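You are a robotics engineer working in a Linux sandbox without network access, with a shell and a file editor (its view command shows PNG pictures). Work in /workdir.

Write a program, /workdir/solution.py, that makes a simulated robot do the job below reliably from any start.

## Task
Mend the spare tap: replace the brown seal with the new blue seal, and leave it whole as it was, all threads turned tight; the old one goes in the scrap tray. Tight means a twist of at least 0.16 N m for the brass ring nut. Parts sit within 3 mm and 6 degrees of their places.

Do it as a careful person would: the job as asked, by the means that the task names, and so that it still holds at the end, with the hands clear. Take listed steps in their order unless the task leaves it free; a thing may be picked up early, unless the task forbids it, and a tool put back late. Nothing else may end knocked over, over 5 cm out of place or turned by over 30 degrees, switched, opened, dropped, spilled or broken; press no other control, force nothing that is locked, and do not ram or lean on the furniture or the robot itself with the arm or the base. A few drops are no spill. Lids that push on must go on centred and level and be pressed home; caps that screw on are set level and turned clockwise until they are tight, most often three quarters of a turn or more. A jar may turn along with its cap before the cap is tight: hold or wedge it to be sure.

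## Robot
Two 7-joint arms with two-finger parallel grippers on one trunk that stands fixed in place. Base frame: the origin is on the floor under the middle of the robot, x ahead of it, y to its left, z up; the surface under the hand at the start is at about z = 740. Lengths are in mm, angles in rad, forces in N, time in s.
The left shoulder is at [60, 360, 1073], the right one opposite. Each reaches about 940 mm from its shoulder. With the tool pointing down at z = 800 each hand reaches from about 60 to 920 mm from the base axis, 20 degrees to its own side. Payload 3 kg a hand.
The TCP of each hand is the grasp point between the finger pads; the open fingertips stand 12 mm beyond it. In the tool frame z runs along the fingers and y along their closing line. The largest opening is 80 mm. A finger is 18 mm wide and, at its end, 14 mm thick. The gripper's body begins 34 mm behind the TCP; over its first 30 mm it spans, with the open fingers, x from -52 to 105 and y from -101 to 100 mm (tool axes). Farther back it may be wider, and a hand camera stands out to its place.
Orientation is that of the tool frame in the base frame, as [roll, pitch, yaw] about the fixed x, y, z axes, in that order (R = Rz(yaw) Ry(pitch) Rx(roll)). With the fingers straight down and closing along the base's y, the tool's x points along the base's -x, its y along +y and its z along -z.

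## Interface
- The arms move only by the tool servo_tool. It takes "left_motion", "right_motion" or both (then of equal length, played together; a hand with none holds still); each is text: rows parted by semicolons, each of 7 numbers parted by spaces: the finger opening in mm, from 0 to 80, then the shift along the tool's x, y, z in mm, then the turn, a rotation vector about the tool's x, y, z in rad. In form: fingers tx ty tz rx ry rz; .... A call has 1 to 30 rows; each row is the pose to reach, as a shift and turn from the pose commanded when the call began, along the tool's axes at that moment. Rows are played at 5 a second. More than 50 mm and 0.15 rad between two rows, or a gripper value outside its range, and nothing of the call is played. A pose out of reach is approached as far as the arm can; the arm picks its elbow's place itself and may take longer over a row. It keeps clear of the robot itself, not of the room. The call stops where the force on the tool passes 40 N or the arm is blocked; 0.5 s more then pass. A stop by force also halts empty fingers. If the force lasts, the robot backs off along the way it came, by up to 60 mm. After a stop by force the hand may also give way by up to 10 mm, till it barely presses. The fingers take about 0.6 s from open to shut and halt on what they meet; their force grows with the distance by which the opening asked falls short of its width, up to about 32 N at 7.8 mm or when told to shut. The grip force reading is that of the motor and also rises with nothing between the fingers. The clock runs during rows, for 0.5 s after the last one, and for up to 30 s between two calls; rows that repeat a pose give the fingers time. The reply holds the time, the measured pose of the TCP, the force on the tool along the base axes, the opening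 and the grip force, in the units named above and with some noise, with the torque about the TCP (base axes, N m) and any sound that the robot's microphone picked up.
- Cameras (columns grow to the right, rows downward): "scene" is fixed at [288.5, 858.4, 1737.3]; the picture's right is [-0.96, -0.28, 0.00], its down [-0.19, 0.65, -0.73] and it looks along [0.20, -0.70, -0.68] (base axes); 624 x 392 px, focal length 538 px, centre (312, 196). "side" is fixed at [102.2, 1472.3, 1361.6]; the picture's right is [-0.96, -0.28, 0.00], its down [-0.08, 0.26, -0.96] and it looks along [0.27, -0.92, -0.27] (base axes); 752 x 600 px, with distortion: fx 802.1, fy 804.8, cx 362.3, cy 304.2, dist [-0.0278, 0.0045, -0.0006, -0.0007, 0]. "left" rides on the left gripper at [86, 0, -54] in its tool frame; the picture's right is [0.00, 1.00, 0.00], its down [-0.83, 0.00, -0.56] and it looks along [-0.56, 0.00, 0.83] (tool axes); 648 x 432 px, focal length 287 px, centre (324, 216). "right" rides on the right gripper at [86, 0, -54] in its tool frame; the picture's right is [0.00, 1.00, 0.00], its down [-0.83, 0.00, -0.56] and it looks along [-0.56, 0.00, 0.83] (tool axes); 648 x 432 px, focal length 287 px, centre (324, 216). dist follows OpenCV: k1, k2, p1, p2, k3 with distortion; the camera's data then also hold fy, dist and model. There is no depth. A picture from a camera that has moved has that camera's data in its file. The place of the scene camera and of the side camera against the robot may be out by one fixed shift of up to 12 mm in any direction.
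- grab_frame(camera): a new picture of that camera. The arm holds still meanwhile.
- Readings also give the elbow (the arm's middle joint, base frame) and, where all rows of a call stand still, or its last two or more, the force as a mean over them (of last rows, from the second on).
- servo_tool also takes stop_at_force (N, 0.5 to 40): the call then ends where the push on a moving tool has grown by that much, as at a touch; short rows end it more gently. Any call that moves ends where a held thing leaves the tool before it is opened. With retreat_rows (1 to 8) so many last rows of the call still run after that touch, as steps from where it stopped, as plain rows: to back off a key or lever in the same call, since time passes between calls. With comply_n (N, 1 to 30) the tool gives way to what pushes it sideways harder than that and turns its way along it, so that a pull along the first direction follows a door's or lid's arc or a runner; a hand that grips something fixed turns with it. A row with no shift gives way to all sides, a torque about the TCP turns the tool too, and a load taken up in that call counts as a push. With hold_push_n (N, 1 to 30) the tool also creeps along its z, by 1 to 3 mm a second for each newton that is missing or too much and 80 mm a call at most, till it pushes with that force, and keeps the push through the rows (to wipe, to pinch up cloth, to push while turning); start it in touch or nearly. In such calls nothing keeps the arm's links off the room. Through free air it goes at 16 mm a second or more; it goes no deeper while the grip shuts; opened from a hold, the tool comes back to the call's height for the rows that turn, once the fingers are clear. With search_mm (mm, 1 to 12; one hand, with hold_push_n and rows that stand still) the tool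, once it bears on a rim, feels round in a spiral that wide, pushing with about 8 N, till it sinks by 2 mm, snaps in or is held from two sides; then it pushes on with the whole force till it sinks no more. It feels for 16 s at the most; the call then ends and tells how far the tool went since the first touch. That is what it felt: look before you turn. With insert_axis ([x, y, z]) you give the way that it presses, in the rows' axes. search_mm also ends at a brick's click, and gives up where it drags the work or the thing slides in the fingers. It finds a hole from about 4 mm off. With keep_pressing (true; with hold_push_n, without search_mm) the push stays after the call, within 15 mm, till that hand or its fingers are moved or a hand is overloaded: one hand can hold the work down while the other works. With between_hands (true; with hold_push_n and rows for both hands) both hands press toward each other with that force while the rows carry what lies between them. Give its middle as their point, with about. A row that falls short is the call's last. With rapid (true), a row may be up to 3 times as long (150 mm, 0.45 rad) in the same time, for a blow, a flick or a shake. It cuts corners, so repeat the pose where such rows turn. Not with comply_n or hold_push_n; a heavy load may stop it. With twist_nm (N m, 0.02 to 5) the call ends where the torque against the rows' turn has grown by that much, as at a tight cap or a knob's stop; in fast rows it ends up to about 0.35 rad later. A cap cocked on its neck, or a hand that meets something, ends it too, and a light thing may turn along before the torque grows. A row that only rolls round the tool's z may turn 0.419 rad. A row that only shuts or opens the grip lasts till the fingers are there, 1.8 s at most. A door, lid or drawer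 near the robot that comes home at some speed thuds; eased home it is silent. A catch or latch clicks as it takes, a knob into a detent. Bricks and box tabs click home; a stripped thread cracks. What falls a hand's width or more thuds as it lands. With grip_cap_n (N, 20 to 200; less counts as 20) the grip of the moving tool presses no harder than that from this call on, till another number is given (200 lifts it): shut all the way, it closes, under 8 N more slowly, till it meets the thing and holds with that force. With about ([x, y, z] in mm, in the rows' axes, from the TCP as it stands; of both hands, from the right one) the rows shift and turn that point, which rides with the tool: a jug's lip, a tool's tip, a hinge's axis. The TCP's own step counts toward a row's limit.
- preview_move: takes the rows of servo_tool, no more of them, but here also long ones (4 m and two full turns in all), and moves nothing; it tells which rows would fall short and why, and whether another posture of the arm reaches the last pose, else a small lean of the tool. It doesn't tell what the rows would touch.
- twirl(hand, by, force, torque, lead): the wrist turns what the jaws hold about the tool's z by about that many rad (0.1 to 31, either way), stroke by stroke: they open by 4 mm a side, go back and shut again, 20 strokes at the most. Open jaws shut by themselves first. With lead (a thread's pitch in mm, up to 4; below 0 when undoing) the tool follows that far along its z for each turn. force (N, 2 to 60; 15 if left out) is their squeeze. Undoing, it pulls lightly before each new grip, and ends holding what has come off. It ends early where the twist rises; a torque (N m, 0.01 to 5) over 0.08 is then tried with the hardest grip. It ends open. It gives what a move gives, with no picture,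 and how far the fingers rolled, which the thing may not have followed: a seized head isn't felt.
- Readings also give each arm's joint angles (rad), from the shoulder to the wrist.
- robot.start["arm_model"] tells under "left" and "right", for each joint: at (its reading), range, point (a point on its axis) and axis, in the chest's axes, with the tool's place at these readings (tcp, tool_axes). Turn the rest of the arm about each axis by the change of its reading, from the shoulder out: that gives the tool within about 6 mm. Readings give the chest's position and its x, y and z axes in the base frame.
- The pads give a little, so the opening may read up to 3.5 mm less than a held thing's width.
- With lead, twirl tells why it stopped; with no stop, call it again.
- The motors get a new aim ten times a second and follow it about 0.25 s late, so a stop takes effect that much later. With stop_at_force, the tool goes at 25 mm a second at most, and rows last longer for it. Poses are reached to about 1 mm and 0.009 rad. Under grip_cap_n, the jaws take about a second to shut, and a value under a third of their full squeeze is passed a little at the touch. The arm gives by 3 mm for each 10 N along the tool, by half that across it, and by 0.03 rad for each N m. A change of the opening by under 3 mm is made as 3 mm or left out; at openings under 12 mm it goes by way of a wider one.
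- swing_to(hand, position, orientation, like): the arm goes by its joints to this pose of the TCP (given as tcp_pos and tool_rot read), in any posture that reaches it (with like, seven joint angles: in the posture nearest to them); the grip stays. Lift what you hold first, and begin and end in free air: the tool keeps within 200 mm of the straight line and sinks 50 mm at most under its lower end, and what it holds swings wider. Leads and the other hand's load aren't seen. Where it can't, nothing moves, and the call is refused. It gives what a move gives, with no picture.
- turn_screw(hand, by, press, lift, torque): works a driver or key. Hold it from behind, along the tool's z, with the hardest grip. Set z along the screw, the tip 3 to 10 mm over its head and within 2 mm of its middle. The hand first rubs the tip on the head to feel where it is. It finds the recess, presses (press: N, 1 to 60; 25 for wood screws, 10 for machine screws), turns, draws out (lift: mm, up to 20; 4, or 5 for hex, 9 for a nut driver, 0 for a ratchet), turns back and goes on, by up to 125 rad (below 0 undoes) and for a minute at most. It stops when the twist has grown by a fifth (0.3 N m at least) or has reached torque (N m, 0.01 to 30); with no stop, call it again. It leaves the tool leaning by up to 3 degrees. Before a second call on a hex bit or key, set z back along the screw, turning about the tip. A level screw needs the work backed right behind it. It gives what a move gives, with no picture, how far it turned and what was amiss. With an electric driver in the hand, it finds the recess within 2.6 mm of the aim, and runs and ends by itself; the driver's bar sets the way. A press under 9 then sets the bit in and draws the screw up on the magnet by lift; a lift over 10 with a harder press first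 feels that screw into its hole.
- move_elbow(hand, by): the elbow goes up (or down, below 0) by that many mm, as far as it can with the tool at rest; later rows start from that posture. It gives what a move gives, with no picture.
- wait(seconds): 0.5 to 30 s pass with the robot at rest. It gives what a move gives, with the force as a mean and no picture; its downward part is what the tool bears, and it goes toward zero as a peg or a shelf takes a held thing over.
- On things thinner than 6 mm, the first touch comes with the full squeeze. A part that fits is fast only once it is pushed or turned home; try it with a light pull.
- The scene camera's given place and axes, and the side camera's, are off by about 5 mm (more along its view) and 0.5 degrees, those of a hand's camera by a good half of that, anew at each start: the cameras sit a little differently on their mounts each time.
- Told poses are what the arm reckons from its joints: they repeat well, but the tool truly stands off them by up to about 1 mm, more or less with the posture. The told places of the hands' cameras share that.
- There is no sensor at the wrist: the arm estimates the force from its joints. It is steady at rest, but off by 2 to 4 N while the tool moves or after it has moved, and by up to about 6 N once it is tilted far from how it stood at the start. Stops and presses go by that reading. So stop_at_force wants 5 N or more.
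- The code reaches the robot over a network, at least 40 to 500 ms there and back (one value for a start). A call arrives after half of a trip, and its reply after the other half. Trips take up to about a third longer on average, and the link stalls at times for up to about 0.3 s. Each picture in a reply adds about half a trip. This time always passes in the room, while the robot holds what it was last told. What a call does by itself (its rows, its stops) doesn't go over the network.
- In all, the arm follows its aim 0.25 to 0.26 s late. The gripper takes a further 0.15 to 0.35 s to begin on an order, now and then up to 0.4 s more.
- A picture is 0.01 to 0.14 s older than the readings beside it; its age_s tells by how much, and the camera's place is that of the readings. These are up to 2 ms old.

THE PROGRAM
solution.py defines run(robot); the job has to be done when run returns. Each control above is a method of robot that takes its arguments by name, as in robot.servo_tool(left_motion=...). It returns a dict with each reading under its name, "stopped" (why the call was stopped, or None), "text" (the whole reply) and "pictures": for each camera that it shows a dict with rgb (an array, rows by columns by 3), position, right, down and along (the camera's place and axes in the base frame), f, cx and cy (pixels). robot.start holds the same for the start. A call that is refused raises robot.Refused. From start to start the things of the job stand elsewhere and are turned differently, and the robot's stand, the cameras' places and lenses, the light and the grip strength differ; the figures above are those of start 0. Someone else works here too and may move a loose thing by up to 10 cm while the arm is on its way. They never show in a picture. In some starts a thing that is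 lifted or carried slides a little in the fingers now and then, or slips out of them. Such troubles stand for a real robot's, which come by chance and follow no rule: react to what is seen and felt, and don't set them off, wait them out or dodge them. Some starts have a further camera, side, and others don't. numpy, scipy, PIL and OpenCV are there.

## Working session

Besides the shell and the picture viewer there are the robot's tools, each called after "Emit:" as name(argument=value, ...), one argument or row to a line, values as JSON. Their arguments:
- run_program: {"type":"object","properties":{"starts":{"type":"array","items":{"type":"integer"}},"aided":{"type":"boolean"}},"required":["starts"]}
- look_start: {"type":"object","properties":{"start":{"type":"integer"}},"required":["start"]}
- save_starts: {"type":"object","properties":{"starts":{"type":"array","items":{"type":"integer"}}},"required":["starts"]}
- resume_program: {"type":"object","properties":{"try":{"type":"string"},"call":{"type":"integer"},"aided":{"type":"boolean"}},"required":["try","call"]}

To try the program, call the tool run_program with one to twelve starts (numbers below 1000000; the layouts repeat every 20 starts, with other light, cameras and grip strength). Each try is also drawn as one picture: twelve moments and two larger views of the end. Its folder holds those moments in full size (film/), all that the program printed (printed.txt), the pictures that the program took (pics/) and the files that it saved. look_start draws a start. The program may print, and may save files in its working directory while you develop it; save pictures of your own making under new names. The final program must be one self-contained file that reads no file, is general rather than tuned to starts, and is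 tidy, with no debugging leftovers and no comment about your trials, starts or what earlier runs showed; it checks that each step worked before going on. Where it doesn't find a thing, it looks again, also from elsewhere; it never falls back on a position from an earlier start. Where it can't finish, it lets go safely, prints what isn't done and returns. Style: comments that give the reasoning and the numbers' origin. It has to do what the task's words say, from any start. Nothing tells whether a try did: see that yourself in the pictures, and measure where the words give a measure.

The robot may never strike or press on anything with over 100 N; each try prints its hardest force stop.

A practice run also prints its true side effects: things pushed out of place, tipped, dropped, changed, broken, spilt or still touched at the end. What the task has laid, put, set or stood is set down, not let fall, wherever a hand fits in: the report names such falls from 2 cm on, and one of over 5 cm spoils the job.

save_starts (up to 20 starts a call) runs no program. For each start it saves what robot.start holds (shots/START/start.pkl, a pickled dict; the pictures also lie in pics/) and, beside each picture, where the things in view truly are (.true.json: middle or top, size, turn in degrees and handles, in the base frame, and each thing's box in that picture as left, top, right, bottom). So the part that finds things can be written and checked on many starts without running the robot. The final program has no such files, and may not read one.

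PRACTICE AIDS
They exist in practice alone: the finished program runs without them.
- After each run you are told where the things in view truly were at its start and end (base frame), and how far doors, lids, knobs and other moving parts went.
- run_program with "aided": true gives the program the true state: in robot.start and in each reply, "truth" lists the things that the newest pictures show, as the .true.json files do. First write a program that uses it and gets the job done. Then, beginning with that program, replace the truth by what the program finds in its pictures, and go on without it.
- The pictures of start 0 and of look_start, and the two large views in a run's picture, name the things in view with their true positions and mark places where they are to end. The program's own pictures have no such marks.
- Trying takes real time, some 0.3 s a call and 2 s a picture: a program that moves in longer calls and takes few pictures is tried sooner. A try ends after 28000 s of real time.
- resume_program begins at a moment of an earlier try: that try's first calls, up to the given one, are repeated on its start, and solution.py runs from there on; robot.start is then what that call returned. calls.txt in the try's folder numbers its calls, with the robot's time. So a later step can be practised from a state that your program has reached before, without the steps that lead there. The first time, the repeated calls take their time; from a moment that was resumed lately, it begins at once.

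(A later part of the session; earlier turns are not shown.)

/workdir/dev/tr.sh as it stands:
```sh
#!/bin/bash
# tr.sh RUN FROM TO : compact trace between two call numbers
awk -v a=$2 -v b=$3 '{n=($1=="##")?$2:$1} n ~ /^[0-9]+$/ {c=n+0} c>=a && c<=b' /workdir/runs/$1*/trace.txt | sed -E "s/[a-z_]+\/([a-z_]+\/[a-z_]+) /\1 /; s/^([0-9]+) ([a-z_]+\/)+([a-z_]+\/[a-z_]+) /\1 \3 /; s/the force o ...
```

Emit:
run_program(
  starts=[21,22,23,24,25,26,27,28,29,30],
  aided=true,
)

```text
start 21: the program ran to its end; ended at 650 s after 289 calls; force stops 0; side effects: none; picture: runs/050_start21/film.png
truly, at the start (base frame, mm): foot gasket middle [685.0, -50.0, 777.0], turned -90.0 degrees; foot flange middle [685.0, -50.0, 785.0], turned -90.0 degrees; blue seal middle [501.0, 72.0, 756.0], turned -64.0 degrees; swivel spout middle [621.0, -5.0, 839.0], turned 145.0 degrees; slip ring middle [685.0, -49.0, 840.0], turned -90.0 degrees; dome cover middle [685.0, -50.0, 856.0], turned -90.0 degrees; chrome handle middle [685.0, -87.0, 887.0], turned -90.0 degrees; brown seal middle [685.0, -50.0, 795.0], turned -90.0 degrees; scrap top [755.0, 160.0, 744.0], turned -90.0 degrees; scrap tray middle [755.0, 160.0, 751.0], turned -90.0 degrees; swan neck spout middle [675.0, 430.0, 810.0], turned -90.0 degrees; ring rest middle [470.0, 135.0, 746.0], turned -64.0 degrees
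truly, at the end (base frame, mm): foot gasket middle [685.0, -50.0, 777.0], turned -90.0 degrees; foot flange middle [685.0, -50.0, 785.0], turned -90.0 degrees; blue seal middle [685.0, -49.0, 795.0], turned 113.0 degrees; swivel spout middle [622.0, -4.0, 839.0], turned 144.0 degrees; slip ring middle [685.0, -50.0, 839.0], turned -104.0 degrees; dome cover middle [685.0, -50.0, 856.0], turned -90.0 degrees; chrome handle middle [685.0, -87.0, 887.0], turned -90.0 degrees; brown seal middle [755.0, 157.0, 748.0], turned -93.0 degrees; scrap top [755.0, 160.0, 744.0], turned -90.0 degrees; leaflet middle [929.0, -35.0, 873.0], turned -90.0 degrees; scrap tray middle [755.0, 160.0, 751.0], turned -90.0 degrees; clear housing middle [565.0, 530.0, 804.0], turned -90.0 degrees; blue knob middle [575.0, 440.0, 753.0], turned -90.0 degrees; ring rest middle [473.0, 135.0, 746.0], turned -63.0 degrees; clear housing middle [665.0, 530.0, 804.0], turned -90.0 degrees; swan neck spout middle [675.0, 430.0, 810.0], turned -90.0 degrees
   brown seal: [0. 0. 0.] 0.0 0.71
   blue seal: [0. 0. 0.] 0.0 0.47
   spout: [0. 0. 0.] 0.0 0.66
   slip ring: [0. 0. 0.] 0.0 0.46
   ring nut: [0. 0. 0.] 0.0 0.69
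   dome: [0. 0. 0.] 0.0 0.63
Trying to put on the handle: the handle slipped out of the fingers.
   handle: [0. 0. 0.] 0.0 0.77
The tap is mended.
t=650 calls=289

start 22: the program ran to its end; ended at 322 s after 161 calls; force stops 0; side effects: mt worn is still touched; picture: runs/050_start22/film.png
truly, at the start (base frame, mm): foot gasket middle [685.0, -200.0, 777.0], turned -90.0 degrees; foot flange middle [685.0, -200.0, 785.0], turned -90.0 degrees; blue seal middle [602.0, -139.0, 756.0], turned -109.0 degrees; swivel spout middle [621.0, -155.0, 839.0], turned 145.0 degrees; slip ring middle [685.0, -199.0, 840.0], turned -90.0 degrees; dome cover middle [685.0, -200.0, 856.0], turned -90.0 degrees; chrome handle middle [685.0, -237.0, 887.0], turned -90.0 degrees; brown seal middle [685.0, -200.0, 795.0], turned -90.0 degrees; scrap top [755.0, 10.0, 744.0], turned -90.0 degrees; swan neck spout middle [675.0, 280.0, 810.0], turned -90.0 degrees; blue knob middle [575.0, 290.0, 753.0], turned -90.0 degrees; clear housing middle [565.0, 380.0, 804.0], turned -90.0 degrees; clear housing middle [665.0, 380.0, 804.0], turned -90.0 degrees; ring rest middle [625.0, -73.0, 746.0], turned -109.0 degrees; scrap tray middle [755.0, 10.0, 751.0], turned -90.0 degrees; clear housing middle [765.0, 380.0, 804.0], turned -90.0 degrees
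truly, at the end (base frame, mm): foot gasket middle [685.0, -200.0, 777.0], turned -89.0 degrees; foot flange middle [685.0, -200.0, 785.0], turned -89.0 degrees; blue seal middle [602.0, -139.0, 756.0], turned -109.0 degrees; swivel spout middle [691.0, -407.0, 791.0], turned -160.0 degrees; slip ring middle [535.0, -295.0, 744.0], turned -135.0 degrees; valve cartridge middle [685.0, -200.0, 853.0], turned -90.0 degrees; brass ring nut middle [535.0, -370.0, 748.0], turned -105.0 degrees; dome cover middle [535.0, -445.0, 752.0], turned -145.0 degrees; chrome handle middle [535.0, -557.0, 758.0], turned -90.0 degrees; brown seal middle [638.0, -88.0, 980.0], turned -97.0 degrees; scrap top [755.0, 10.0, 744.0], turned -90.0 degrees; ring rest middle [625.0, -73.0, 746.0], turned -109.0 degrees; scrap tray middle [755.0, 10.0, 751.0], turned -90.0 degrees; leaflet middle [926.0, -227.0, 873.0], turned -89.0 degrees; swan neck spout middle [675.0, 280.0, 810.0], turned -90.0 degrees; blue knob middle [575.0, 290.0, 753.0], turned -90.0 degrees
Trying to put the brown seal in the scrap tray: the brown seal slipped out of the fingers.
Trying to put the brown seal in the scrap tray: the left hand cannot reach its goal.
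Trying to put the brown seal in the scrap tray: the left hand cannot reach its goal.
Trying to put the brown seal in the scrap tray: the left hand cannot reach its goal.
Trying to put the brown seal in the scrap tray: the left hand cannot reach its goal.
Not done: put the brown seal in the scrap tray; put on the blue seal; put on the spout; put on the slip ring; put on the ring nut; put on the dome; put on the handle.
t=322 calls=161

start 23: the program ran to its end; ended at 563 s after 269 calls; force stops 0; side effects: none; picture: runs/050_start23/film.png
truly, at the start (base frame, mm): foot gasket middle [685.0, 0.0, 777.0], turned -90.0 degrees; foot flange middle [685.0, 0.0, 785.0], turned -90.0 degrees; blue seal middle [459.0, 88.0, 756.0], turned -97.0 degrees; swivel spout middle [621.0, 45.0, 839.0], turned 145.0 degrees; slip ring middle [685.0, 0.0, 840.0], turned -90.0 degrees; dome cover middle [685.0, 0.0, 856.0], turned -90.0 degrees; chrome handle middle [685.0, -37.0, 887.0], turned -90.0 degrees; brown seal middle [685.0, 0.0, 795.0], turned -90.0 degrees; scrap top [755.0, 210.0, 744.0], turned -90.0 degrees; ring rest middle [468.0, 158.0, 746.0], turned -97.0 degrees; scrap tray middle [755.0, 210.0, 751.0], turned -90.0 degrees; swan neck spout middle [675.0, 479.0, 810.0], turned -90.0 degrees; blue knob middle [575.0, 490.0, 753.0], turned -90.0 degrees
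truly, at the end (base frame, mm): foot gasket middle [685.0, 0.0, 777.0], turned -90.0 degrees; foot flange middle [685.0, 0.0, 785.0], turned -90.0 degrees; blue seal middle [685.0, 0.0, 795.0], turned 80.0 degrees; swivel spout middle [622.0, 47.0, 839.0], turned 143.0 degrees; slip ring middle [685.0, 0.0, 840.0], turned -88.0 degrees; dome cover middle [685.0, 0.0, 856.0], turned -90.0 degrees; chrome handle middle [685.0, -38.0, 887.0], turned -90.0 degrees; brown seal middle [755.0, 211.0, 748.0], turned -86.0 degrees; scrap top [755.0, 210.0, 744.0], turned -90.0 degrees; leaflet middle [924.0, -56.0, 873.0], turned -92.0 degrees; scrap tray middle [755.0, 210.0, 751.0], turned -90.0 degrees; ring rest middle [469.0, 158.0, 746.0], turned -97.0 degrees; clear housing middle [565.0, 580.0, 804.0], turned -90.0 degrees; blue knob middle [575.0, 490.0, 753.0], turned -90.0 degrees; swan neck spout middle [675.0, 479.0, 810.0], turned -90.0 degrees; clear housing middle [665.0, 580.0, 804.0], turned -90.0 degrees
   brown seal: [-0.3  1.7  0.4] 0.0 0.77
   blue seal: [0. 0. 0.] 0.0 0.41
   spout: [0. 0. 0.] 0.0 0.63
   slip ring: [0. 0. 0.] 0.0 0.53
   ring nut: [0. 0. 0.] 0.0 0.67
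   dome: [0. 0. 0.] 0.0 0.61
   handle: [0. 0. 0.] 0.0 0.71
The tap is mended.
t=563 calls=269

start 24: the program ran to its end; ended at 614 s after 262 calls; force stops 0; side effects: none; picture: runs/050_start24/film.png
truly, at the start (base frame, mm): foot gasket middle [685.0, -100.0, 777.0], turned -90.0 degrees; foot flange middle [685.0, -100.0, 785.0], turned -90.0 degrees; blue seal middle [585.0, 22.0, 756.0], turned -78.0 degrees; swivel spout middle [621.0, -55.0, 839.0], turned 145.0 degrees; slip ring middle [685.0, -99.0, 840.0], turned -90.0 degrees; dome cover middle [685.0, -100.0, 856.0], turned -90.0 degrees; chrome handle middle [685.0, -137.0, 887.0], turned -90.0 degrees; brown seal middle [685.0, -100.0, 795.0], turned -90.0 degrees; scrap top [755.0, 110.0, 744.0], turned -90.0 degrees; ring rest middle [571.0, 91.0, 746.0], turned -78.0 degrees; swan neck spout middle [675.0, 380.0, 810.0], turned -90.0 degrees; blue knob middle [575.0, 390.0, 753.0], turned -90.0 degrees; scrap tray middle [755.0, 110.0, 751.0], turned -90.0 degrees; clear housing middle [565.0, 480.0, 804.0], turned -90.0 degrees; clear housing middle [665.0, 480.0, 804.0], turned -90.0 degrees
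truly, at the end (base frame, mm): foot gasket middle [685.0, -100.0, 777.0], turned -90.0 degrees; foot flange middle [685.0, -100.0, 785.0], turned -90.0 degrees; blue seal middle [685.0, -100.0, 795.0], turned 101.0 degrees; swivel spout middle [623.0, -52.0, 839.0], turned 142.0 degrees; slip ring middle [685.0, -100.0, 839.0], turned -114.0 degrees; dome cover middle [685.0, -100.0, 856.0], turned -90.0 degrees; chrome handle middle [686.0, -137.0, 887.0], turned -89.0 degrees; brown seal middle [756.0, 113.0, 748.0], turned -93.0 degrees; scrap top [755.0, 110.0, 744.0], turned -90.0 degrees; leaflet middle [925.0, -122.0, 873.0], turned -90.0 degrees; clear housing middle [565.0, 480.0, 804.0], turned -90.0 degrees; ring rest middle [576.0, 91.0, 746.0], turned -77.0 degrees; scrap tray middle [755.0, 110.0, 751.0], turned -90.0 degrees; clear housing middle [665.0, 480.0, 804.0], turned -90.0 degrees; blue knob middle [575.0, 390.0, 753.0], turned -90.0 degrees; swan neck spout middle [675.0, 380.0, 810.0], turned -90.0 degrees
   brown seal: [0. 0. 0.] 0.0 0.49
   blue seal: [0. 0. 0.] 0.0 0.42
   spout: [0. 0. 0.] 0.0 0.56
   slip ring: [0. 0. 0.] 0.0 0.46
   ring nut: [0. 0. 0.] 0.0 0.66
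   dome: [0. 0. 0.] 0.0 0.65
   handle: [0. 0. 0.] 0.0 0.75
The tap is mended.
t=614 calls=262

start 25: the program ran to its end; ended at 669 s after 274 calls; force stops 0; side effects: none; picture: runs/050_start25/film.png
truly, at the start (base frame, mm): foot gasket middle [685.0, -100.0, 777.0], turned -90.0 degrees; foot flange middle [685.0, -100.0, 785.0], turned -90.0 degrees; blue seal middle [579.0, -65.0, 756.0], turned -66.0 degrees; swivel spout middle [621.0, -55.0, 839.0], turned 145.0 degrees; slip ring middle [685.0, -99.0, 840.0], turned -90.0 degrees; dome cover middle [685.0, -100.0, 856.0], turned -90.0 degrees; chrome handle middle [685.0, -137.0, 887.0], turned -90.0 degrees; brown seal middle [685.0, -100.0, 795.0], turned -90.0 degrees; scrap top [755.0, 110.0, 744.0], turned -90.0 degrees; swan neck spout middle [675.0, 380.0, 810.0], turned -90.0 degrees; clear housing middle [665.0, 480.0, 804.0], turned -90.0 degrees; blue knob middle [575.0, 390.0, 753.0], turned -90.0 degrees; clear housing middle [565.0, 480.0, 804.0], turned -90.0 degrees; scrap tray middle [755.0, 110.0, 751.0], turned -90.0 degrees; clear housing middle [765.0, 480.0, 804.0], turned -90.0 degrees; ring rest middle [550.0, -1.0, 746.0], turned -66.0 degrees
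truly, at the end (base frame, mm): foot gasket middle [685.0, -100.0, 777.0], turned -90.0 degrees; foot flange middle [685.0, -100.0, 785.0], turned -90.0 degrees; blue seal middle [685.0, -100.0, 795.0], turned 171.0 degrees; swivel spout middle [622.0, -54.0, 839.0], turned 144.0 degrees; slip ring middle [685.0, -100.0, 839.0], turned -104.0 degrees; dome cover middle [685.0, -100.0, 856.0], turned -90.0 degrees; chrome handle middle [685.0, -137.0, 887.0], turned -90.0 degrees; brown seal middle [753.0, 112.0, 748.0], turned -86.0 degrees; scrap top [755.0, 110.0, 744.0], turned -90.0 degrees; ring rest middle [548.0, 3.0, 746.0], turned -66.0 degrees; leaflet middle [924.0, -33.0, 873.0], turned -89.0 degrees; clear housing middle [565.0, 480.0, 804.0], turned -90.0 degrees; scrap tray middle [755.0, 110.0, 751.0], turned -90.0 degrees; clear housing middle [665.0, 480.0, 804.0], turned -90.0 degrees; blue knob middle [575.0, 390.0, 753.0], turned -90.0 degrees; swan neck spout middle [675.0, 380.0, 810.0], turned -90.0 degrees
   brown seal: [0. 0. 0.] 0.0 0.52
   blue seal: [0. 0. 0.] 0.0 0.43
   spout: [0. 0. 0.] 0.0 0.44
   slip ring: [0. 0. 0.] 0.0 0.51
   ring nut: [0. 0. 0.] 0.0 0.72
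   dome: [0. 0. 0.] 0.0 0.72
   handle: [0. 0. 0.] 0.0 0.82
The tap is mended.
t=668 calls=274

start 26: the program ran to its end; ended at 627 s after 280 calls; force stops 0; side effects: none; picture: runs/050_start26/film.png
truly, at the start (base frame, mm): foot gasket middle [735.0, -50.0, 777.0], turned -90.0 degrees; foot flange middle [735.0, -50.0, 785.0], turned -90.0 degrees; blue seal middle [618.0, 131.0, 756.0], turned -83.0 degrees; swivel spout middle [671.0, -5.0, 839.0], turned 145.0 degrees; slip ring middle [735.0, -49.0, 840.0], turned -90.0 degrees; dome cover middle [735.0, -50.0, 856.0], turned -90.0 degrees; chrome handle middle [735.0, -87.0, 887.0], turned -90.0 degrees; brown seal middle [735.0, -50.0, 795.0], turned -90.0 degrees; scrap top [805.0, 160.0, 744.0], turned -90.0 degrees; ring rest middle [609.0, 201.0, 746.0], turned -83.0 degrees; blue knob middle [625.0, 440.0, 753.0], turned -90.0 degrees; clear housing middle [615.0, 530.0, 804.0], turned -90.0 degrees
truly, at the end (base frame, mm): foot gasket middle [735.0, -50.0, 777.0], turned -90.0 degrees; foot flange middle [735.0, -50.0, 785.0], turned -90.0 degrees; blue seal middle [735.0, -50.0, 795.0], turned 96.0 degrees; swivel spout middle [673.0, -2.0, 839.0], turned 142.0 degrees; slip ring middle [735.0, -50.0, 839.0], turned -105.0 degrees; dome cover middle [735.0, -50.0, 856.0], turned -90.0 degrees; chrome handle middle [736.0, -87.0, 887.0], turned -88.0 degrees; brown seal middle [806.0, 164.0, 748.0], turned -84.0 degrees; scrap top [805.0, 160.0, 744.0], turned -90.0 degrees; leaflet middle [974.0, -39.0, 873.0], turned -91.0 degrees; scrap tray middle [805.0, 160.0, 751.0], turned -90.0 degrees; clear housing middle [615.0, 530.0, 804.0], turned -90.0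 degrees; ring rest middle [610.0, 201.0, 746.0], turned -83.0 degrees; blue knob middle [625.0, 440.0, 753.0], turned -90.0 degrees; clear housing middle [715.0, 530.0, 804.0], turned -90.0 degrees; swan neck spout middle [725.0, 430.0, 810.0], turned -90.0 degrees
   brown seal: [0. 0. 0.] 0.0 0.52
   blue seal: [0. 0. 0.] 0.0 0.40
   spout: [0. 0. 0.] 0.0 0.59
   slip ring: [0. 0. 0.] 0.0 0.48
   ring nut: [0. 0. 0.] 0.0 0.70
   dome: [0. 0. 0.] 0.0 0.71
   handle: [0. 0. 0.] 0.0 0.80
The tap is mended.
t=627 calls=280

start 27: the program ran to its end; ended at 617 s after 290 calls; force stops 0; side effects: none; picture: runs/050_start27/film.png
truly, at the start (base frame, mm): foot gasket middle [685.0, -100.0, 777.0], turned -90.0 degrees; foot flange middle [685.0, -100.0, 785.0], turned -90.0 degrees; blue seal middle [634.0, 113.0, 756.0], turned -83.0 degrees; swivel spout middle [621.0, -55.0, 839.0], turned 145.0 degrees; slip ring middle [685.0, -100.0, 840.0], turned -90.0 degrees; dome cover middle [685.0, -100.0, 856.0], turned -90.0 degrees; chrome handle middle [685.0, -137.0, 887.0], turned -90.0 degrees; brown seal middle [685.0, -100.0, 795.0], turned -90.0 degrees; scrap top [755.0, 110.0, 744.0], turned -90.0 degrees; ring rest middle [625.0, 182.0, 746.0], turned -83.0 degrees; blue knob middle [575.0, 390.0, 753.0], turned -90.0 degrees; clear housing middle [565.0, 480.0, 804.0], turned -90.0 degrees
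truly, at the end (base frame, mm): foot gasket middle [684.0, -100.0, 777.0], turned -89.0 degrees; foot flange middle [684.0, -100.0, 785.0], turned -89.0 degrees; blue seal middle [685.0, -100.0, 795.0], turned 99.0 degrees; swivel spout middle [622.0, -53.0, 839.0], turned 143.0 degrees; slip ring middle [685.0, -100.0, 840.0], turned -138.0 degrees; dome cover middle [685.0, -100.0, 856.0], turned -90.0 degrees; chrome handle middle [685.0, -137.0, 887.0], turned -90.0 degrees; brown seal middle [754.0, 113.0, 748.0], turned -91.0 degrees; scrap top [755.0, 110.0, 744.0], turned -90.0 degrees; leaflet middle [925.0, -95.0, 873.0], turned -91.0 degrees; clear housing middle [565.0, 480.0, 804.0], turned -90.0 degrees; scrap tray middle [755.0, 110.0, 751.0], turned -90.0 degrees; clear housing middle [665.0, 480.0, 804.0], turned -90.0 degrees; blue knob middle [575.0, 390.0, 753.0], turned -90.0 degrees; swan neck spout middle [675.0, 379.0, 810.0], turned -90.0 degrees; ring rest middle [628.0, 183.0, 746.0], turned -82.0 degrees
   brown seal: [0. 0. 0.] 0.0 0.46
   blue seal: [0. 0. 0.] 0.0 0.42
   spout: [0. 0. 0.] 0.0 0.62
   slip ring: [0. 0. 0.] 0.0 0.45
Trying to put on the ring nut: the ring nut slipped out of the fingers.
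Trying to put on the ring nut: the ring nut slipped out of the fingers.
   ring nut: [0. 0. 0.] 0.0 0.69
   dome: [0. 0. 0.] 0.0 0.60
   handle: [0. 0. 0.] 0.0 0.70
The tap is mended.
t=616 calls=290

start 28: the program ran to its end; ended at 592 s after 266 calls; force stops 0; side effects: none; picture: runs/050_start28/film.png
truly, at the start (base frame, mm): foot gasket middle [735.0, -200.0, 777.0], turned -90.0 degrees; foot flange middle [735.0, -200.0, 785.0], turned -90.0 degrees; blue seal middle [600.0, 11.0, 756.0], turned -119.0 degrees; swivel spout middle [671.0, -155.0, 839.0], turned 145.0 degrees; slip ring middle [735.0, -200.0, 840.0], turned -90.0 degrees; dome cover middle [735.0, -200.0, 856.0], turned -90.0 degrees; chrome handle middle [735.0, -237.0, 887.0], turned -90.0 degrees; brown seal middle [735.0, -200.0, 795.0], turned -90.0 degrees; scrap top [805.0, 10.0, 744.0], turned -90.0 degrees; ring rest middle [634.0, 73.0, 746.0], turned -119.0 degrees; clear housing middle [615.0, 380.0, 804.0], turned -90.0 degrees; blue knob middle [625.0, 290.0, 753.0], turned -90.0 degrees; swan neck spout middle [725.0, 279.0, 810.0], turned -90.0 degrees; clear housing middle [715.0, 380.0, 804.0], turned -90.0 degrees
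truly, at the end (base frame, mm): foot gasket middle [735.0, -200.0, 777.0], turned -90.0 degrees; foot flange middle [734.0, -200.0, 785.0], turned -90.0 degrees; blue seal middle [735.0, -200.0, 795.0], turned 60.0 degrees; swivel spout middle [672.0, -154.0, 839.0], turned 144.0 degrees; slip ring middle [735.0, -200.0, 839.0], turned -150.0 degrees; dome cover middle [735.0, -200.0, 856.0], turned -90.0 degrees; chrome handle middle [736.0, -237.0, 887.0], turned -90.0 degrees; brown seal middle [799.0, 13.0, 748.0], turned -93.0 degrees; scrap top [803.0, 10.0, 744.0], turned -90.0 degrees; leaflet middle [972.0, -201.0, 873.0], turned -89.0 degrees; clear housing middle [615.0, 380.0, 804.0], turned -90.0 degrees; scrap tray middle [803.0, 10.0, 751.0], turned -90.0 degrees; clear housing middle [715.0, 380.0, 804.0], turned -90.0 degrees; ring rest middle [632.0, 73.0, 746.0], turned -119.0 degrees; blue knob middle [625.0, 290.0, 753.0], turned -90.0 degrees; swan neck spout middle [725.0, 279.0, 810.0], turned -90.0 degrees
   brown seal: [-0.1  0.2  7.7] 5.3 0.61
   blue seal: [0. 0. 0.] 0.0 0.40
   spout: [0. 0. 0.] 0.0 0.63
   slip ring: [0. 0. 0.] 0.0 0.49
   ring nut: [0. 0. 0.] 0.0 0.69
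   dome: [0. 0. 0.] 0.0 0.62
   handle: [0. 0. 0.] 0.0 0.80
The tap is mended.
t=592 calls=266

start 29: the program ran to its end; ended at 479 s after 244 calls; force stops 0; side effects: none; picture: runs/050_start29/film.png
truly, at the start (base frame, mm): foot gasket middle [685.0, -100.0, 777.0], turned -90.0 degrees; foot flange middle [685.0, -100.0, 785.0], turned -90.0 degrees; blue seal middle [546.0, -15.0, 756.0], turned -97.0 degrees; swivel spout middle [621.0, -55.0, 839.0], turned 145.0 degrees; slip ring middle [685.0, -100.0, 840.0], turned -90.0 degrees; dome cover middle [685.0, -100.0, 856.0], turned -90.0 degrees; chrome handle middle [685.0, -137.0, 887.0], turned -90.0 degrees; brown seal middle [685.0, -100.0, 795.0], turned -90.0 degrees; scrap top [755.0, 110.0, 744.0], turned -90.0 degrees; swan neck spout middle [675.0, 379.0, 810.0], turned -90.0 degrees; blue knob middle [575.0, 390.0, 753.0], turned -90.0 degrees; clear housing middle [565.0, 480.0, 804.0], turned -90.0 degrees; ring rest middle [555.0, 54.0, 746.0], turned -97.0 degrees; clear housing middle [665.0, 480.0, 804.0], turned -90.0 degrees; scrap tray middle [755.0, 110.0, 751.0], turned -90.0 degrees; clear housing middle [765.0, 480.0, 804.0], turned -90.0 degrees
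truly, at the end (base frame, mm): foot gasket middle [685.0, -100.0, 777.0], turned -90.0 degrees; foot flange middle [686.0, -100.0, 785.0], turned -90.0 degrees; blue seal middle [677.0, -102.0, 851.0], turned 47.0 degrees; swivel spout middle [690.0, -307.0, 791.0], turned -160.0 degrees; slip ring middle [535.0, -195.0, 744.0], turned -135.0 degrees; valve cartridge middle [685.0, -100.0, 853.0], turned -90.0 degrees; brass ring nut middle [534.0, -269.0, 748.0], turned 179.0 degrees; dome cover middle [535.0, -345.0, 752.0], turned -145.0 degrees; chrome handle middle [534.0, -457.0, 758.0], turned -91.0 degrees; brown seal middle [754.0, 111.0, 748.0], turned -85.0 degrees; scrap top [755.0, 110.0, 744.0], turned -90.0 degrees; ring rest middle [555.0, 55.0, 746.0], turned -97.0 degrees; leaflet middle [925.0, -21.0, 873.0], turned -88.0 degrees; clear housing middle [565.0, 480.0, 804.0], turned -90.0 degrees; scrap tray middle [755.0, 110.0, 751.0], turned -90.0 degrees; clear housing middle [665.0, 480.0, 804.0], turned -90.0 degrees
Trying to take off the ring nut: the ring nut slipped out of the fingers.
   brown seal: [0. 0. 0.] 0.0 0.52
Trying to put on the blue seal: the blue seal slipped out of the fingers.
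Trying to put on the blue seal: the blue seal slipped out of the fingers.
Trying to put on the blue seal: the blue seal slipped out of the fingers.
Trying to put on the blue seal: the blue seal slipped out of the fingers.
Trying to put on the blue seal: the blue seal slipped out of the fingers.
Not done: put on the blue seal; put on the spout; put on the slip ring; put on the ring nut; put on the dome; put on the handle.
t=479 calls=244

start 30: the program ran to its end; ended at 618 s after 269 calls; force stops 0; side effects: none; picture: runs/050_start30/film.png
truly, at the start (base frame, mm): foot gasket middle [735.0, -50.0, 777.0], turned -90.0 degrees; foot flange middle [735.0, -50.0, 785.0], turned -90.0 degrees; blue seal middle [536.0, 96.0, 756.0], turned -87.0 degrees; swivel spout middle [671.0, -5.0, 839.0], turned 145.0 degrees; slip ring middle [735.0, -49.0, 840.0], turned -90.0 degrees; dome cover middle [735.0, -50.0, 856.0], turned -90.0 degrees; chrome handle middle [735.0, -87.0, 887.0], turned -90.0 degrees; brown seal middle [735.0, -50.0, 795.0], turned -90.0 degrees; scrap top [805.0, 160.0, 744.0], turned -90.0 degrees; ring rest middle [531.0, 166.0, 746.0], turned -87.0 degrees
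truly, at the end (base frame, mm): foot gasket middle [735.0, -50.0, 777.0], turned -90.0 degrees; foot flange middle [735.0, -50.0, 785.0], turned -90.0 degrees; blue seal middle [735.0, -50.0, 795.0], turned 97.0 degrees; swivel spout middle [672.0, -4.0, 839.0], turned 144.0 degrees; slip ring middle [735.0, -50.0, 839.0], turned -149.0 degrees; dome cover middle [735.0, -50.0, 856.0], turned -90.0 degrees; chrome handle middle [736.0, -87.0, 887.0], turned -90.0 degrees; brown seal middle [803.0, 163.0, 748.0], turned -87.0 degrees; scrap top [805.0, 160.0, 744.0], turned -90.0 degrees; leaflet middle [968.0, -84.0, 873.0], turned -90.0 degrees; scrap tray middle [805.0, 160.0, 751.0], turned -90.0 degrees; clear housing middle [615.0, 530.0, 804.0], turned -90.0 degrees; blue knob middle [625.0, 440.0, 753.0], turned -90.0 degrees; ring rest middle [531.0, 167.0, 746.0], turned -87.0 degrees; clear housing middle [715.0, 530.0, 804.0], turned -90.0 degrees; swan neck spout middle [725.0, 430.0, 810.0], turned -90.0 degrees
   brown seal: [0.2 0.4 7.2] 4.4 0.51
   blue seal: [0. 0. 0.] 0.0 0.48
   spout: [0. 0. 0.] 0.0 0.65
   slip ring: [0.4 0.4 2.7] 3.6 0.50
   ring nut: [0. 0. 0.] 0.0 0.62
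   dome: [0. 0. 0.] 0.0 0.57
   handle: [0. 0. 0.] 0.0 0.73
The tap is mended.
t=618 calls=269
```

```bash
cd /workdir; grep -n "^##" runs/050_start22/trace.txt | tail -3; bash dev/tr.sh 050_start22 128 161 190
```

```text
120:## 110 take off the spout
140:## 128 put the brown seal in the scrap tray
179:## 161 let go
128 release/rise r t265 [21.8 -202. 944.8] [-160.1 -0.6 -2.3] F [-1. 0. -1.3] gap 45.0 E267,-483,1292 
## 128 put the brown seal in the scrap tray
129 clear_away/travel r t270 [-123.4 -276.2 978. ] [37.4 -0.2 -0.3] F [0.8 -0.5 -0.3] gap 45.0 E146,-383,1386 
130 clear_away/travel r t271 [-129.3 -279.9 979.8] [30.1 0.2 0. ] F [0.5 0.9 -0.9] gap 45.0 E142,-381,1388 
131 lift_old_seal/travel l t275 [-33.8 114.2 999.7] [104.6 0.1 45. ] F [-0.4 -0.4 -0.8] gap 76.0 E246,246,1315 
132 lift_old_seal/travel l t276 [-1.8 5.1 930.3] [104.8 -0. 59.8] F [-0.3 1.3 -0.9] gap 76.0 E309,203,1213 
133 take/travel l t278 [-1.3 5.2 821.2] [104.8 0. 59.9] F [-0.2 0. -1. ] gap 76.0 E330,191,1143 
134 grasp/feel l t280 [-1.6 5.2 806.5] [104.9 0. 59.9] F [-0.2 -0.2 0.3] gap 76.0 E331,188,1132 {f8} 
135 grasp/fingers l t282 [-1.5 5.5 806.5] [104.8 0. 59.9] F [-0.2 -0.9 -0.5] gap 49.3 E332,189,1133 
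136 scrap_old_seal/lift_old_seal l t286 [-1.9 4.8 876.7] [104.8 0. 59.9] F [-0.7 -0.3 -2.4] gap 49.3 E321,197,1182 
137 scrap_old_seal/lift_old_seal l t287 [-3.5 12.5 877.1] [104.8 0. 59.9] F [0.8 -1.1 -1.2] gap 49.3 E322,202,1188 
138 lift_old_seal/feel l t289 [-3.7 12.5 870.2] [104.9 0. 59.9] F [0.6 0.1 0.5] gap 49.3 E323,201,1183 {f5} r7 TOUCH 
139 lift_old_seal/fingers l t290 [-3.8 12.5 870.2] [104.8 0. 59.9] F [0.3 -0.1 0.2] gap 60.5 E323,201,1183 
140 take/travel l t291 [-2.2 9. 864.1] [104.8 0. 59.9] F [-0.8 0.4 -1. ] gap 60.5 E324,198,1177 
141 grasp/feel l t293 [-2.6 8.3 848.4] [104.8 0. 59.9] F [-0.6 -0.1 -0.7] gap 60.5 E326,196,1166 {f8} 
142 grasp/fingers l t295 [-2.7 8.4 848.5] [104.9 0. 59.9] F [-0.2 0.3 -0.6] gap 49.9 E326,196,1166 
143 scrap_old_seal/lift_old_seal l t296 [-2.1 7.7 861.9] [104.8 0. 59.7] F [-3. 3.8 -4.9] gap 49.9 E323,197,1174 
144 scrap_old_seal/lift_old_seal l t298 [-1.7 5.9 886. ] [104.9 0. 59.9] F [-0.1 -1. -1.4] gap 27.6 E320,199,1188 r6 the held thing left the tool; the commanded pose is now the measure 
145 lift_old_seal/fingers l t299 [-1.7 5.9 885.9] [104.9 0.1 59.9] F [-0.7 -0.3 -1. ] gap 42.8 E320,199,1188 
Trying to put the brown seal in the scrap tray: the brown seal slipped out of the fingers.
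146 let_go/fingers l t301 [-1.7 5.9 886. ] [105. 0. 59.9] F [-0.8 -0.2 -1.1] gap 75.6 E320,199,1188 
147 let_go/rise l t302 [-1.7 5.8 944.2] [104.9 0.1 59.8] F [0.1 0.2 -2. ] gap 75.6 E306,205,1220 
148 clear_away/travel r t303 [-129.3 -279.7 980. ] [30.3 0.2 -0. ] F [-0.5 -0.6 -1.1] gap 45.0 E142,-380,1388 
149 lift_old_seal/travel l t305 [-31.2 115.8 999.7] [105.2 0.1 44.9] F [0. -0.3 -1.3] gap 75.6 E247,247,1316 
150 lift_old_seal/travel l t306 [-1.5 5.6 929.7] [105.1 -0. 59.8] F [0.1 0.8 -1. ] gap 75.6 E310,204,1213 
151 take/travel l t308 [-0.8 7.7 881.8] [105.1 -0. 60.3] F [-3.9 1.3 29.9] gap 76.0 E324,202,1183 
Trying to put the brown seal in the scrap tray: the left hand cannot reach its goal.
152 let_go/rise l t309 [-2.6 8.3 926.9] [105.1 -0. 59.8] F [-1.1 -0.3 -2.1] gap 75.6 E311,206,1214 
153 clear_away/travel r t310 [-129.7 -279.7 979.9] [30.3 0.2 -0. ] F [0.2 -0.2 -0.8] gap 45.0 E142,-380,1388 
154 lift_old_seal/travel l t312 [-32.1 115.2 982.5] [104.8 0. 44.8] F [0.6 -0.1 -1.9] gap 75.6 E255,247,1309 
Trying to put the brown seal in the scrap tray: the left hand cannot reach its goal.
155 clear_away/travel r t313 [-129.7 -279.7 979.9] [30.3 0.2 -0. ] F [0. -0.6 -0.1] gap 45.0 E142,-380,1388 
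156 lift_old_seal/travel l t315 [-30.4 116.5 1000.1] [105.3 0.1 44.8] F [-1. -0.5 -1.4] gap 75.6 E247,250,1316 
157 lift_old_seal/travel l t316 [-1.5 6. 929.9] [105.3 -0. 59.9] F [-1.3 0.6 -1.8] gap 75.6 E310,204,1214 
158 take/travel l t318 [-1.2 7.9 881.5] [105.2 0.1 60.4] F [-4.6 0.6 30.5] gap 76.3 E323,201,1185 
Trying to put the brown seal in the scrap tray: the left hand cannot reach its goal.
159 let_go/rise l t319 [-1.4 8.8 927.8] [105.3 -0. 59.9] F [-1.2 -0.9 -1.7] gap 75.6 E310,205,1214 
160 clear_away/travel r t320 [-129.5 -279.7 980. ] [30.3 0.2 -0. ] F [-1.2 0.3 -0.6] gap 45.0 E142,-380,1388 
161 lift_old_seal/travel l t322 [-31.5 116.6 983.1] [104.9 0.1 44.5] F [0.8 -0.7 -1.9] gap 75.6 E253,247,1310 
Trying to put the brown seal in the scrap tray: the left hand cannot reach its goal.
## 161 let go
Not done: put the brown seal in the scrap tray; put on the blue seal; put on the spout; put on the slip ring; put on the ring nut; put on the dome; put on the handle.
t=322 calls=161
```

```bash
cd /workdir; grep  "^##" runs/050_start29/trace.txt | tail -3; grep -B4 "slipped" runs/050_start29/trace.txt runs/050_start27/trace.txt runs/050_start21/trace.txt -h | sed -E "s/ +/ /g; s/ Tz [-0-9.]+//; s/E[-0-9,]+//" | cut -c1-200
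```

```text
## 152 put the brown seal in the scrap tray
## 178 put on the blue seal
## 242 let go
89 take_off/fetch/draw_off/unscrew r t188 [ 0. -0. 864.7] [-140.1 0.2 -0.1] F [ 0. 0.5 -0.5] gap 48.9  
90 take_off/fetch/draw_off/unscrew/feel r t189 [ 0. -0.1 874.9] [-140.2 0.2 0. ] F [-1.1 -0.6 -2.3] gap 47.5  {'stop_at_force': 8} r3 the force on the tool changed by as much as was asked; the command
91 take_off/fetch/draw_off r t191 [ 0.1 -0.2 903.9] [-139.7 0.2 0. ] F [ 0.5 -0.4 -2. ] gap 37.6  r6 the held thing left the tool; the commanded pose is now the measure 
92 take_off/fetch/draw_off/fingers r t192 [ 0.1 -0.2 903.9] [-139.7 0.2 0. ] F [ 0.5 -0.4 -2.1] gap 0.0  
Trying to take off the ring nut: the ring nut slipped out of the fingers.
--
190 put_on_new_seal/travel r t380 [ -0.3 -0.2 946.2] [-89.7 0.5 0.1] F [0.1 0.2 0.3] gap 22.3  
191 put_on_new_seal/carry/travel r t381 [ -0.7 -0.7 901.4] [-90.2 0.1 0.3] F [-1.2 0. -0.4] gap 22.3  
192 put_on_new_seal/lower/feel r t382 [ 0.2 0.2 897.3] [-90.2 0.3 0.4] F [ 0.3 -0.8 -1.2] gap 0.0  {'stop_at_force': 6} r5 the held thing left the tool; the commanded pose is now the measure 
193 put_on_new_seal/lower/feel/fingers r t384 [ 0.3 0.2 897.8] [-90.2 0.4 0.4] F [ 0.2 -0.8 -1.2] gap 0.0  
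Trying to put on the blue seal: the blue seal slipped out of the fingers.
--
203 put_on_new_seal/fetch/draw_off/grasp/fingers r t404 [ -7.7 -1.8 863. ] [21.2 0. -0.1] F [-0.9 -0.8 0.3] gap 49.9  
204 put_on_new_seal/fetch/draw_off r t406 [ -7.5 -1.9 900.4] [21.3 -0. -0.1] F [-0.5 0.7 0.3] gap 14.2  
205 put_on_new_seal/fetch/draw_off/rise r t407 [ -7.7 -1.7 905. ] [21.3 -0. -0.2] F [-0.7 -0.7 0.1] gap 0.0  r1 the held thing left the tool; the commanded pose is now the measure 
206 put_on_new_seal/fetch/draw_off/rise/fingers r t408 [ -7.7 -1.7 905. ] [21.3 -0. -0.1] F [-0.6 0.1 0. ] gap 0.0  
Trying to put on the blue seal: the blue seal slipped out of the fingers.
--
215 put_on_new_seal/fetch/draw_off/grasp/feel r t425 [ -9.1 -0.4 862.7] [2.5 0.2 0. ] F [-0.9 -0.2 -0.2] gap 70.0  {'stop_at_force': 8} 
216 put_on_new_seal/fetch/draw_off/grasp/fingers r t427 [ -9.2 -0.4 862.7] [2.5 0.2 0.1] F [-0.9 -0.2 -0.6] gap 49.8  
217 put_on_new_seal/fetch/draw_off r t429 [ -9.6 -0.1 899.7] [2.5 0.2 0. ] F [-0.4 -0.1 -0.8] gap 0.0  r8 the held thing left the tool; the commanded pose is now the measure 
218 put_on_new_seal/fetch/draw_off/fingers r t430 [ -9.6 -0.1 899.4] [2.5 0.2 0. ] F [-0.3 -0.2 -0.9] gap 0.0  
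Trying to put on the blue seal: the blue seal slipped out of the fingers.
--
227 put_on_new_seal/fetch/draw_off/grasp/feel r t447 [ -9.6 6.8 864. ] [-30.2 0.1 0.1] F [ 0.4 -0.1 -0.9] gap 69.0  {'stop_at_force': 8} 
228 put_on_new_seal/fetch/draw_off/grasp/fingers r t449 [ -9.7 6.7 864. ] [-30.2 0.1 0.1] F [ 0.5 0. -1. ] gap 49.6  
229 put_on_new_seal/fetch/draw_off r t452 [-10. 6.1 899.9] [-30.2 0.2 0.2] F [-1.2 -0.2 -1.1] gap 20.8  r8 the held thing left the tool; the commanded pose is now the measure 
230 put_on_new_seal/fetch/draw_off/fingers r t453 [-10. 6.2 900. ] [-30.2 0.2 0.1] F [-1.1 0. -1.3] gap 0.0  
Trying to put on the blue seal: the blue seal slipped out of the fingers.
--
239 put_on_new_seal/fetch/draw_off/grasp/feel r t471 [ -8.5 4.5 863.5] [-26.5 0. 0.2] F [-1.3 -1.2 0.8] gap 69.8  {'stop_at_force': 8} 
240 put_on_new_seal/fetch/draw_off/grasp/fingers r t472 [ -8.5 4.4 863.2] [-26.5 0. 0.2] F [-1.2 -1.2 0.5] gap 49.9  
241 put_on_new_seal/fetch/draw_off r t475 [ -9.5 4.6 900.6] [-26.5 0.1 0.1] F [-0.4 0.9 0.3] gap 30.1  r8 the held thing left the tool; the commanded pose is now the measure 
242 put_on_new_seal/fetch/draw_off/fingers r t476 [ -9.4 4.5 900.5] [-26.5 0.1 0.1] F [-0.3 0.9 0.3] gap 0.0  
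Trying to put on the blue seal: the blue seal slipped out of the fingers.
--
226 put_on/fetch/pick_up/grasp/feel r t432 [-149.6 -169.9 755.8] [90. -0. 0.] F [0.7 1.4 0.7] gap 69.1  {'stop_at_force': 8} 
227 put_on/fetch/pick_up/grasp/fingers r t434 [-149.7 -169.9 755.8] [90. -0. 0.] F [0.6 1.2 0.8] gap 48.7  
228 put_on/fetch/pick_up/rise r t435 [-150. -170.3 874.6] [90. -0.1 0. ] F [-1.4 0.8 0.1] gap 0.0  r7 the held thing left the tool; the commanded pose is now the measure 
229 put_on/fetch/pick_up/rise/fingers r t437 [-149.9 -170. 874.5] [90. -0.1 0. ] F [-1.4 0.9 0.1] gap 0.0  
Trying to put on the ring nut: the ring nut slipped out of the fingers.
--
238 put_on/fetch/pick_up/grasp/feel r t452 [-156.9 -163.5 756.1] [90. 0. -0.1] F [-0.5 0.9 1.2] gap 68.5  {'stop_at_force': 8} 
239 put_on/fetch/pick_up/grasp/fingers r t454 [-156.9 -163.5 756.1] [90. 0. -0.1] F [-0.6 0.9 1.1] gap 48.9  
240 put_on/fetch/pick_up/rise r t455 [-157.3 -162.9 823.2] [89.9 -0.2 0. ] F [0.8 1.3 0.7] gap 0.8  r4 the held thing left the tool; the commanded pose is now the measure 
241 put_on/fetch/pick_up/rise/fingers r t456 [-157.3 -162.8 823.3] [90. -0.2 -0.1] F [0.8 1.4 0.8] gap 0.0  
Trying to put on the ring nut: the ring nut slipped out of the fingers.
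--
267 put_on/fetch/pick_up/grasp/feel r t611 [-150.4 -321.6 758.9] [90.2 -0. -0.2] F [-1.2 -1.3 -0.1] gap 57.5  {'stop_at_force': 8} 
268 put_on/fetch/pick_up/grasp/fingers r t613 [-150.5 -321.6 759. ] [90.2 -0. -0.2] F [-0.6 -0.7 -0.2] gap 37.7  
269 put_on/fetch/pick_up/rise r t614 [-150.5 -322.1 834.9] [90.2 -0.2 -0.1] F [-2. -2.2 -0.3] gap 0.0  r5 the held thing left the tool; the commanded pose is now the measure 
270 put_on/fetch/pick_up/rise/fingers r t616 [-150.4 -321.9 835. ] [90.2 -0.2 -0.1] F [-2.1 -2.4 -0.6] gap 0.0  
Trying to put on the handle: the handle slipped out of the fingers.
```

```bash
cd /workdir; ls runs/050_start22/film; python - <<'E'
from PIL import Image
import glob
f=sorted(glob.glob('/workdir/runs/050_start22/film/*'))
print(Image.open(f[-1]).size, Image.open('/workdir/runs/050_start22/film.png').size)
E
cat dev/mont.py; for r in 21 23 24 25 26 27 28 29 30; do grep -h "lift_old_seal" runs/050_start$r/trace.txt | tail -5 | awk '{for(i=1;i<=NF;i++) if($i=="gap") printf "%s%s ", $(i+1), ($0 ~ /left the tool/ ? "!" : "")} END{print ""}'; done
```

```text
00_0s.png
01_19s.png
02_39s.png
03_66s.png
04_86s.png
05_105s.png
06_130s.png
07_154s.png
08_191s.png
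09_239s.png
10_285s.png
11_322s.png
(640, 400) (1280, 1000)
import sys, cv2, numpy as np
# mont.py out cols scale files[:x0,y0,x1,y1]
out, cols, sc = sys.argv[1], int(sys.argv[2]), float(sys.argv[3])
ims=[]
for f in sys.argv[4:]:
    c=None
    if ':' in f: f,c=f.split(':'); c=[int(v) for v in c.split(',')]
    im=cv2.imread(f)
    if c: im=im[c[1]:c[3],c[0]:c[2]]
    im=cv2.resize(im,None,fx=sc,fy=sc,interpolation=cv2.INTER_CUBIC if sc>1 else cv2.INTER_AREA)
    cv2.putText(im,'/'.join(f.split('/')[-3::2])[-30:],(3,12),0,0.42,(0,255,255),1)
    ims.append(im)
h=max(i.shape[0] for i in ims); w=max(i.shape[1] for i in ims)
ims=[cv2.copyMakeBorder(i,0,h-i.shape[0],0,w-i.shape[1],0) for i in ims]
while len(ims)%cols: ims.append(np.zeros_like(ims[0]))
cv2.imwrite(out,np.vstack([np.hstack(ims[i:i+cols]) for i in range(0,len(ims),cols)]))
59.5 50.1 50.1 23.1 23.2 
49.6 26.6! 22.6 22.6 22.6 
60.5 49.9 49.9 22.9 22.9 
49.5 22.9! 22.8 22.8 22.8 
60.2 50.0 50.0 23.1 23.1 
59.4 50.0 50.0 23.1 23.1 
60.5 50.0 50.0 22.9 22.9 
60.3 49.6 49.6 22.9 22.9 
60.1 49.4 49.4 22.6 22.6 
```

View /workdir/runs/050_start22/film.png

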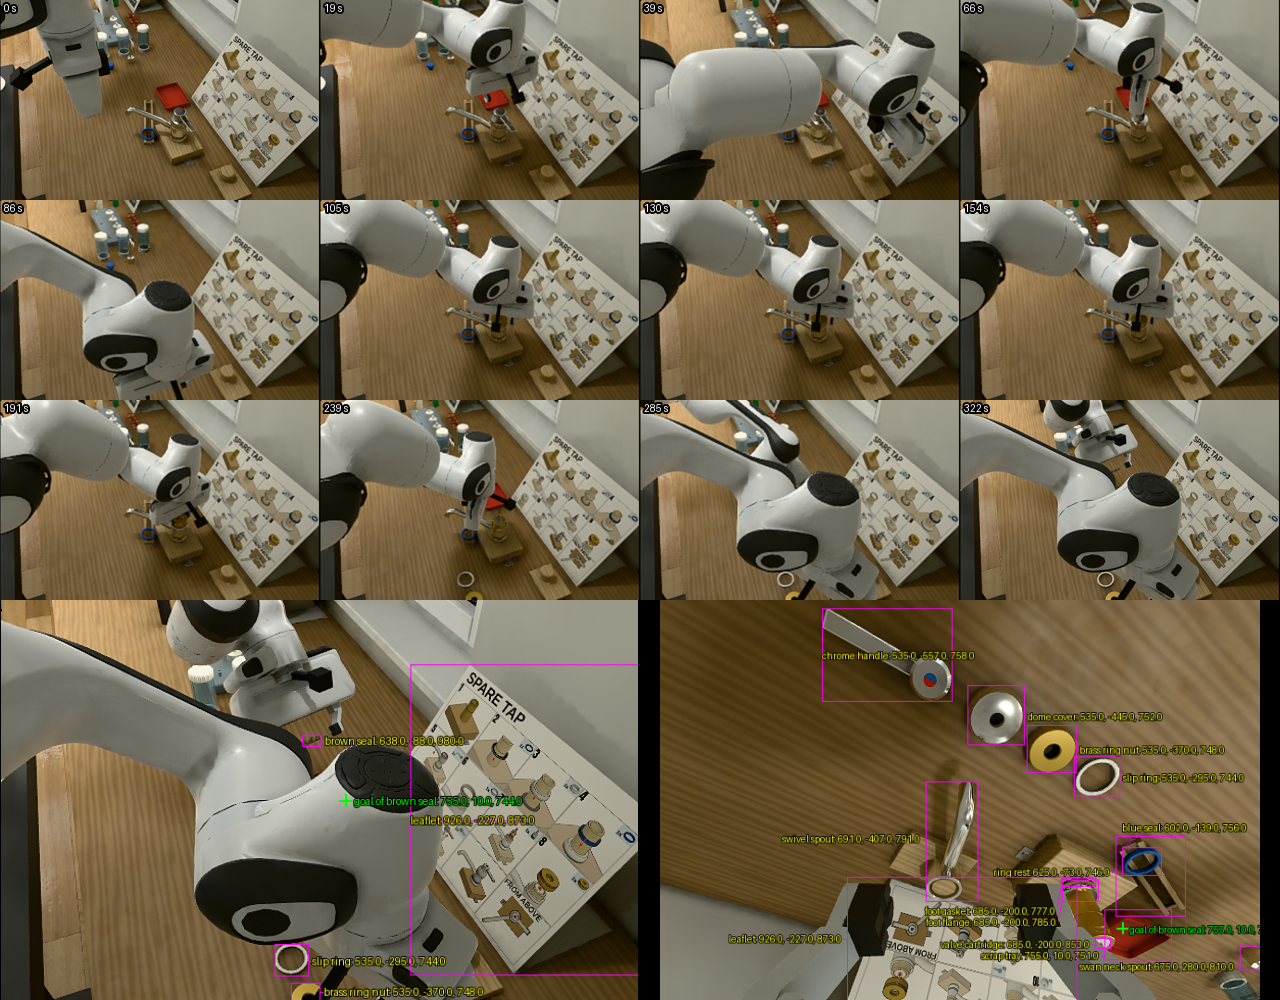

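```bash
cd /workdir; cat > /tmp/s.py <<'E'
import numpy as np
def run(robot):
    def t(r): print([ (x['centre'],x['tilt'],x['yaw'],x.get('size')) for x in r.get('truth',[]) if 'brown' in x['name']], r.get('left_finger_gap'), r.get('left_tcp_pos'))
    t(robot.grab_frame(camera='left'))
    for g in (0,76,0,76):
        r=robot.servo_tool(left_motion=f'{g} 0 0 0 0 0 0;{g} 0 0 0 0 0 0;{g} 0 0 0 0 0 0'); print(g, r['left_finger_gap'], r['left_finger_force'], r['stopped'])
        t(robot.grab_frame(camera='left'))
E
cp /tmp/s.py solution.py
```

```text
(no output)
```

Emit:
resume_program(
  try="050_start22",
  call=145,
  aided=true,
)

```text
start 22: the program ran to its end; ended at 307 s after 9 calls; force stops 0; side effects: mt worn is still touched; picture: runs/051_start22/film.png
truly, at the start (base frame, mm): foot gasket middle [685.0, -200.0, 777.0], turned -90.0 degrees; foot flange middle [685.0, -200.0, 785.0], turned -90.0 degrees; blue seal middle [602.0, -139.0, 756.0], turned -109.0 degrees; swivel spout middle [621.0, -155.0, 839.0], turned 145.0 degrees; slip ring middle [685.0, -199.0, 840.0], turned -90.0 degrees; dome cover middle [685.0, -200.0, 856.0], turned -90.0 degrees; chrome handle middle [685.0, -237.0, 887.0], turned -90.0 degrees; brown seal middle [685.0, -200.0, 795.0], turned -90.0 degrees; scrap top [755.0, 10.0, 744.0], turned -90.0 degrees; swan neck spout middle [675.0, 280.0, 810.0], turned -90.0 degrees; blue knob middle [575.0, 290.0, 753.0], turned -90.0 degrees; clear housing middle [565.0, 380.0, 804.0], turned -90.0 degrees; clear housing middle [665.0, 380.0, 804.0], turned -90.0 degrees; ring rest middle [625.0, -73.0, 746.0], turned -109.0 degrees; scrap tray middle [755.0, 10.0, 751.0], turned -90.0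 degrees; clear housing middle [765.0, 380.0, 804.0], turned -90.0 degrees
truly, at the end (base frame, mm): foot gasket middle [685.0, -200.0, 777.0], turned -89.0 degrees; foot flange middle [685.0, -200.0, 785.0], turned -89.0 degrees; blue seal middle [602.0, -139.0, 756.0], turned -109.0 degrees; swivel spout middle [691.0, -407.0, 791.0], turned -160.0 degrees; slip ring middle [535.0, -295.0, 744.0], turned -135.0 degrees; valve cartridge middle [685.0, -200.0, 853.0], turned -91.0 degrees; brass ring nut middle [535.0, -370.0, 748.0], turned -105.0 degrees; dome cover middle [535.0, -445.0, 752.0], turned -145.0 degrees; chrome handle middle [535.0, -557.0, 758.0], turned -90.0 degrees; brown seal middle [667.0, -200.0, 882.0], turned -103.0 degrees; scrap top [755.0, 10.0, 744.0], turned -90.0 degrees; ring rest middle [625.0, -73.0, 746.0], turned -109.0 degrees; leaflet middle [926.0, -227.0, 873.0], turned -89.0 degrees; scrap tray middle [755.0, 10.0, 751.0], turned -90.0 degrees
[([682.0, -197.0, 882.0], 48, -99.0, [51.0, 51.0, 8.0])] None None
0 45.3 28.0 None
[([682.0, -196.0, 882.0], 55, -102.0, [51.0, 51.0, 8.0])] None None
76 76.3 0.1 None
[([667.0, -200.0, 882.0], 56, -103.0, [51.0, 51.0, 8.0])] None None
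0 45.6 28.3 None
[([682.0, -196.0, 882.0], 56, -103.0, [51.0, 51.0, 8.0])] None None
76 76.3 0.0 None
[([667.0, -200.0, 882.0], 57, -103.0, [51.0, 51.0, 8.0])] None None
```

```bash
cd /workdir; ls runs/051_start22/pics | tail -12; f=($(ls runs/051_start22/pics/*.png | tail -5)); python dev/mont.py /tmp/m.png 2 1.6 ${f[0]}:124,170,524,432 ${f[2]}:124,170,524,432
```

```text
179_left.json
179_left.png
182_left.json
182_left.png
184_left.json
184_left.png
186_left.json
186_left.png
188_left.json
188_left.png
```

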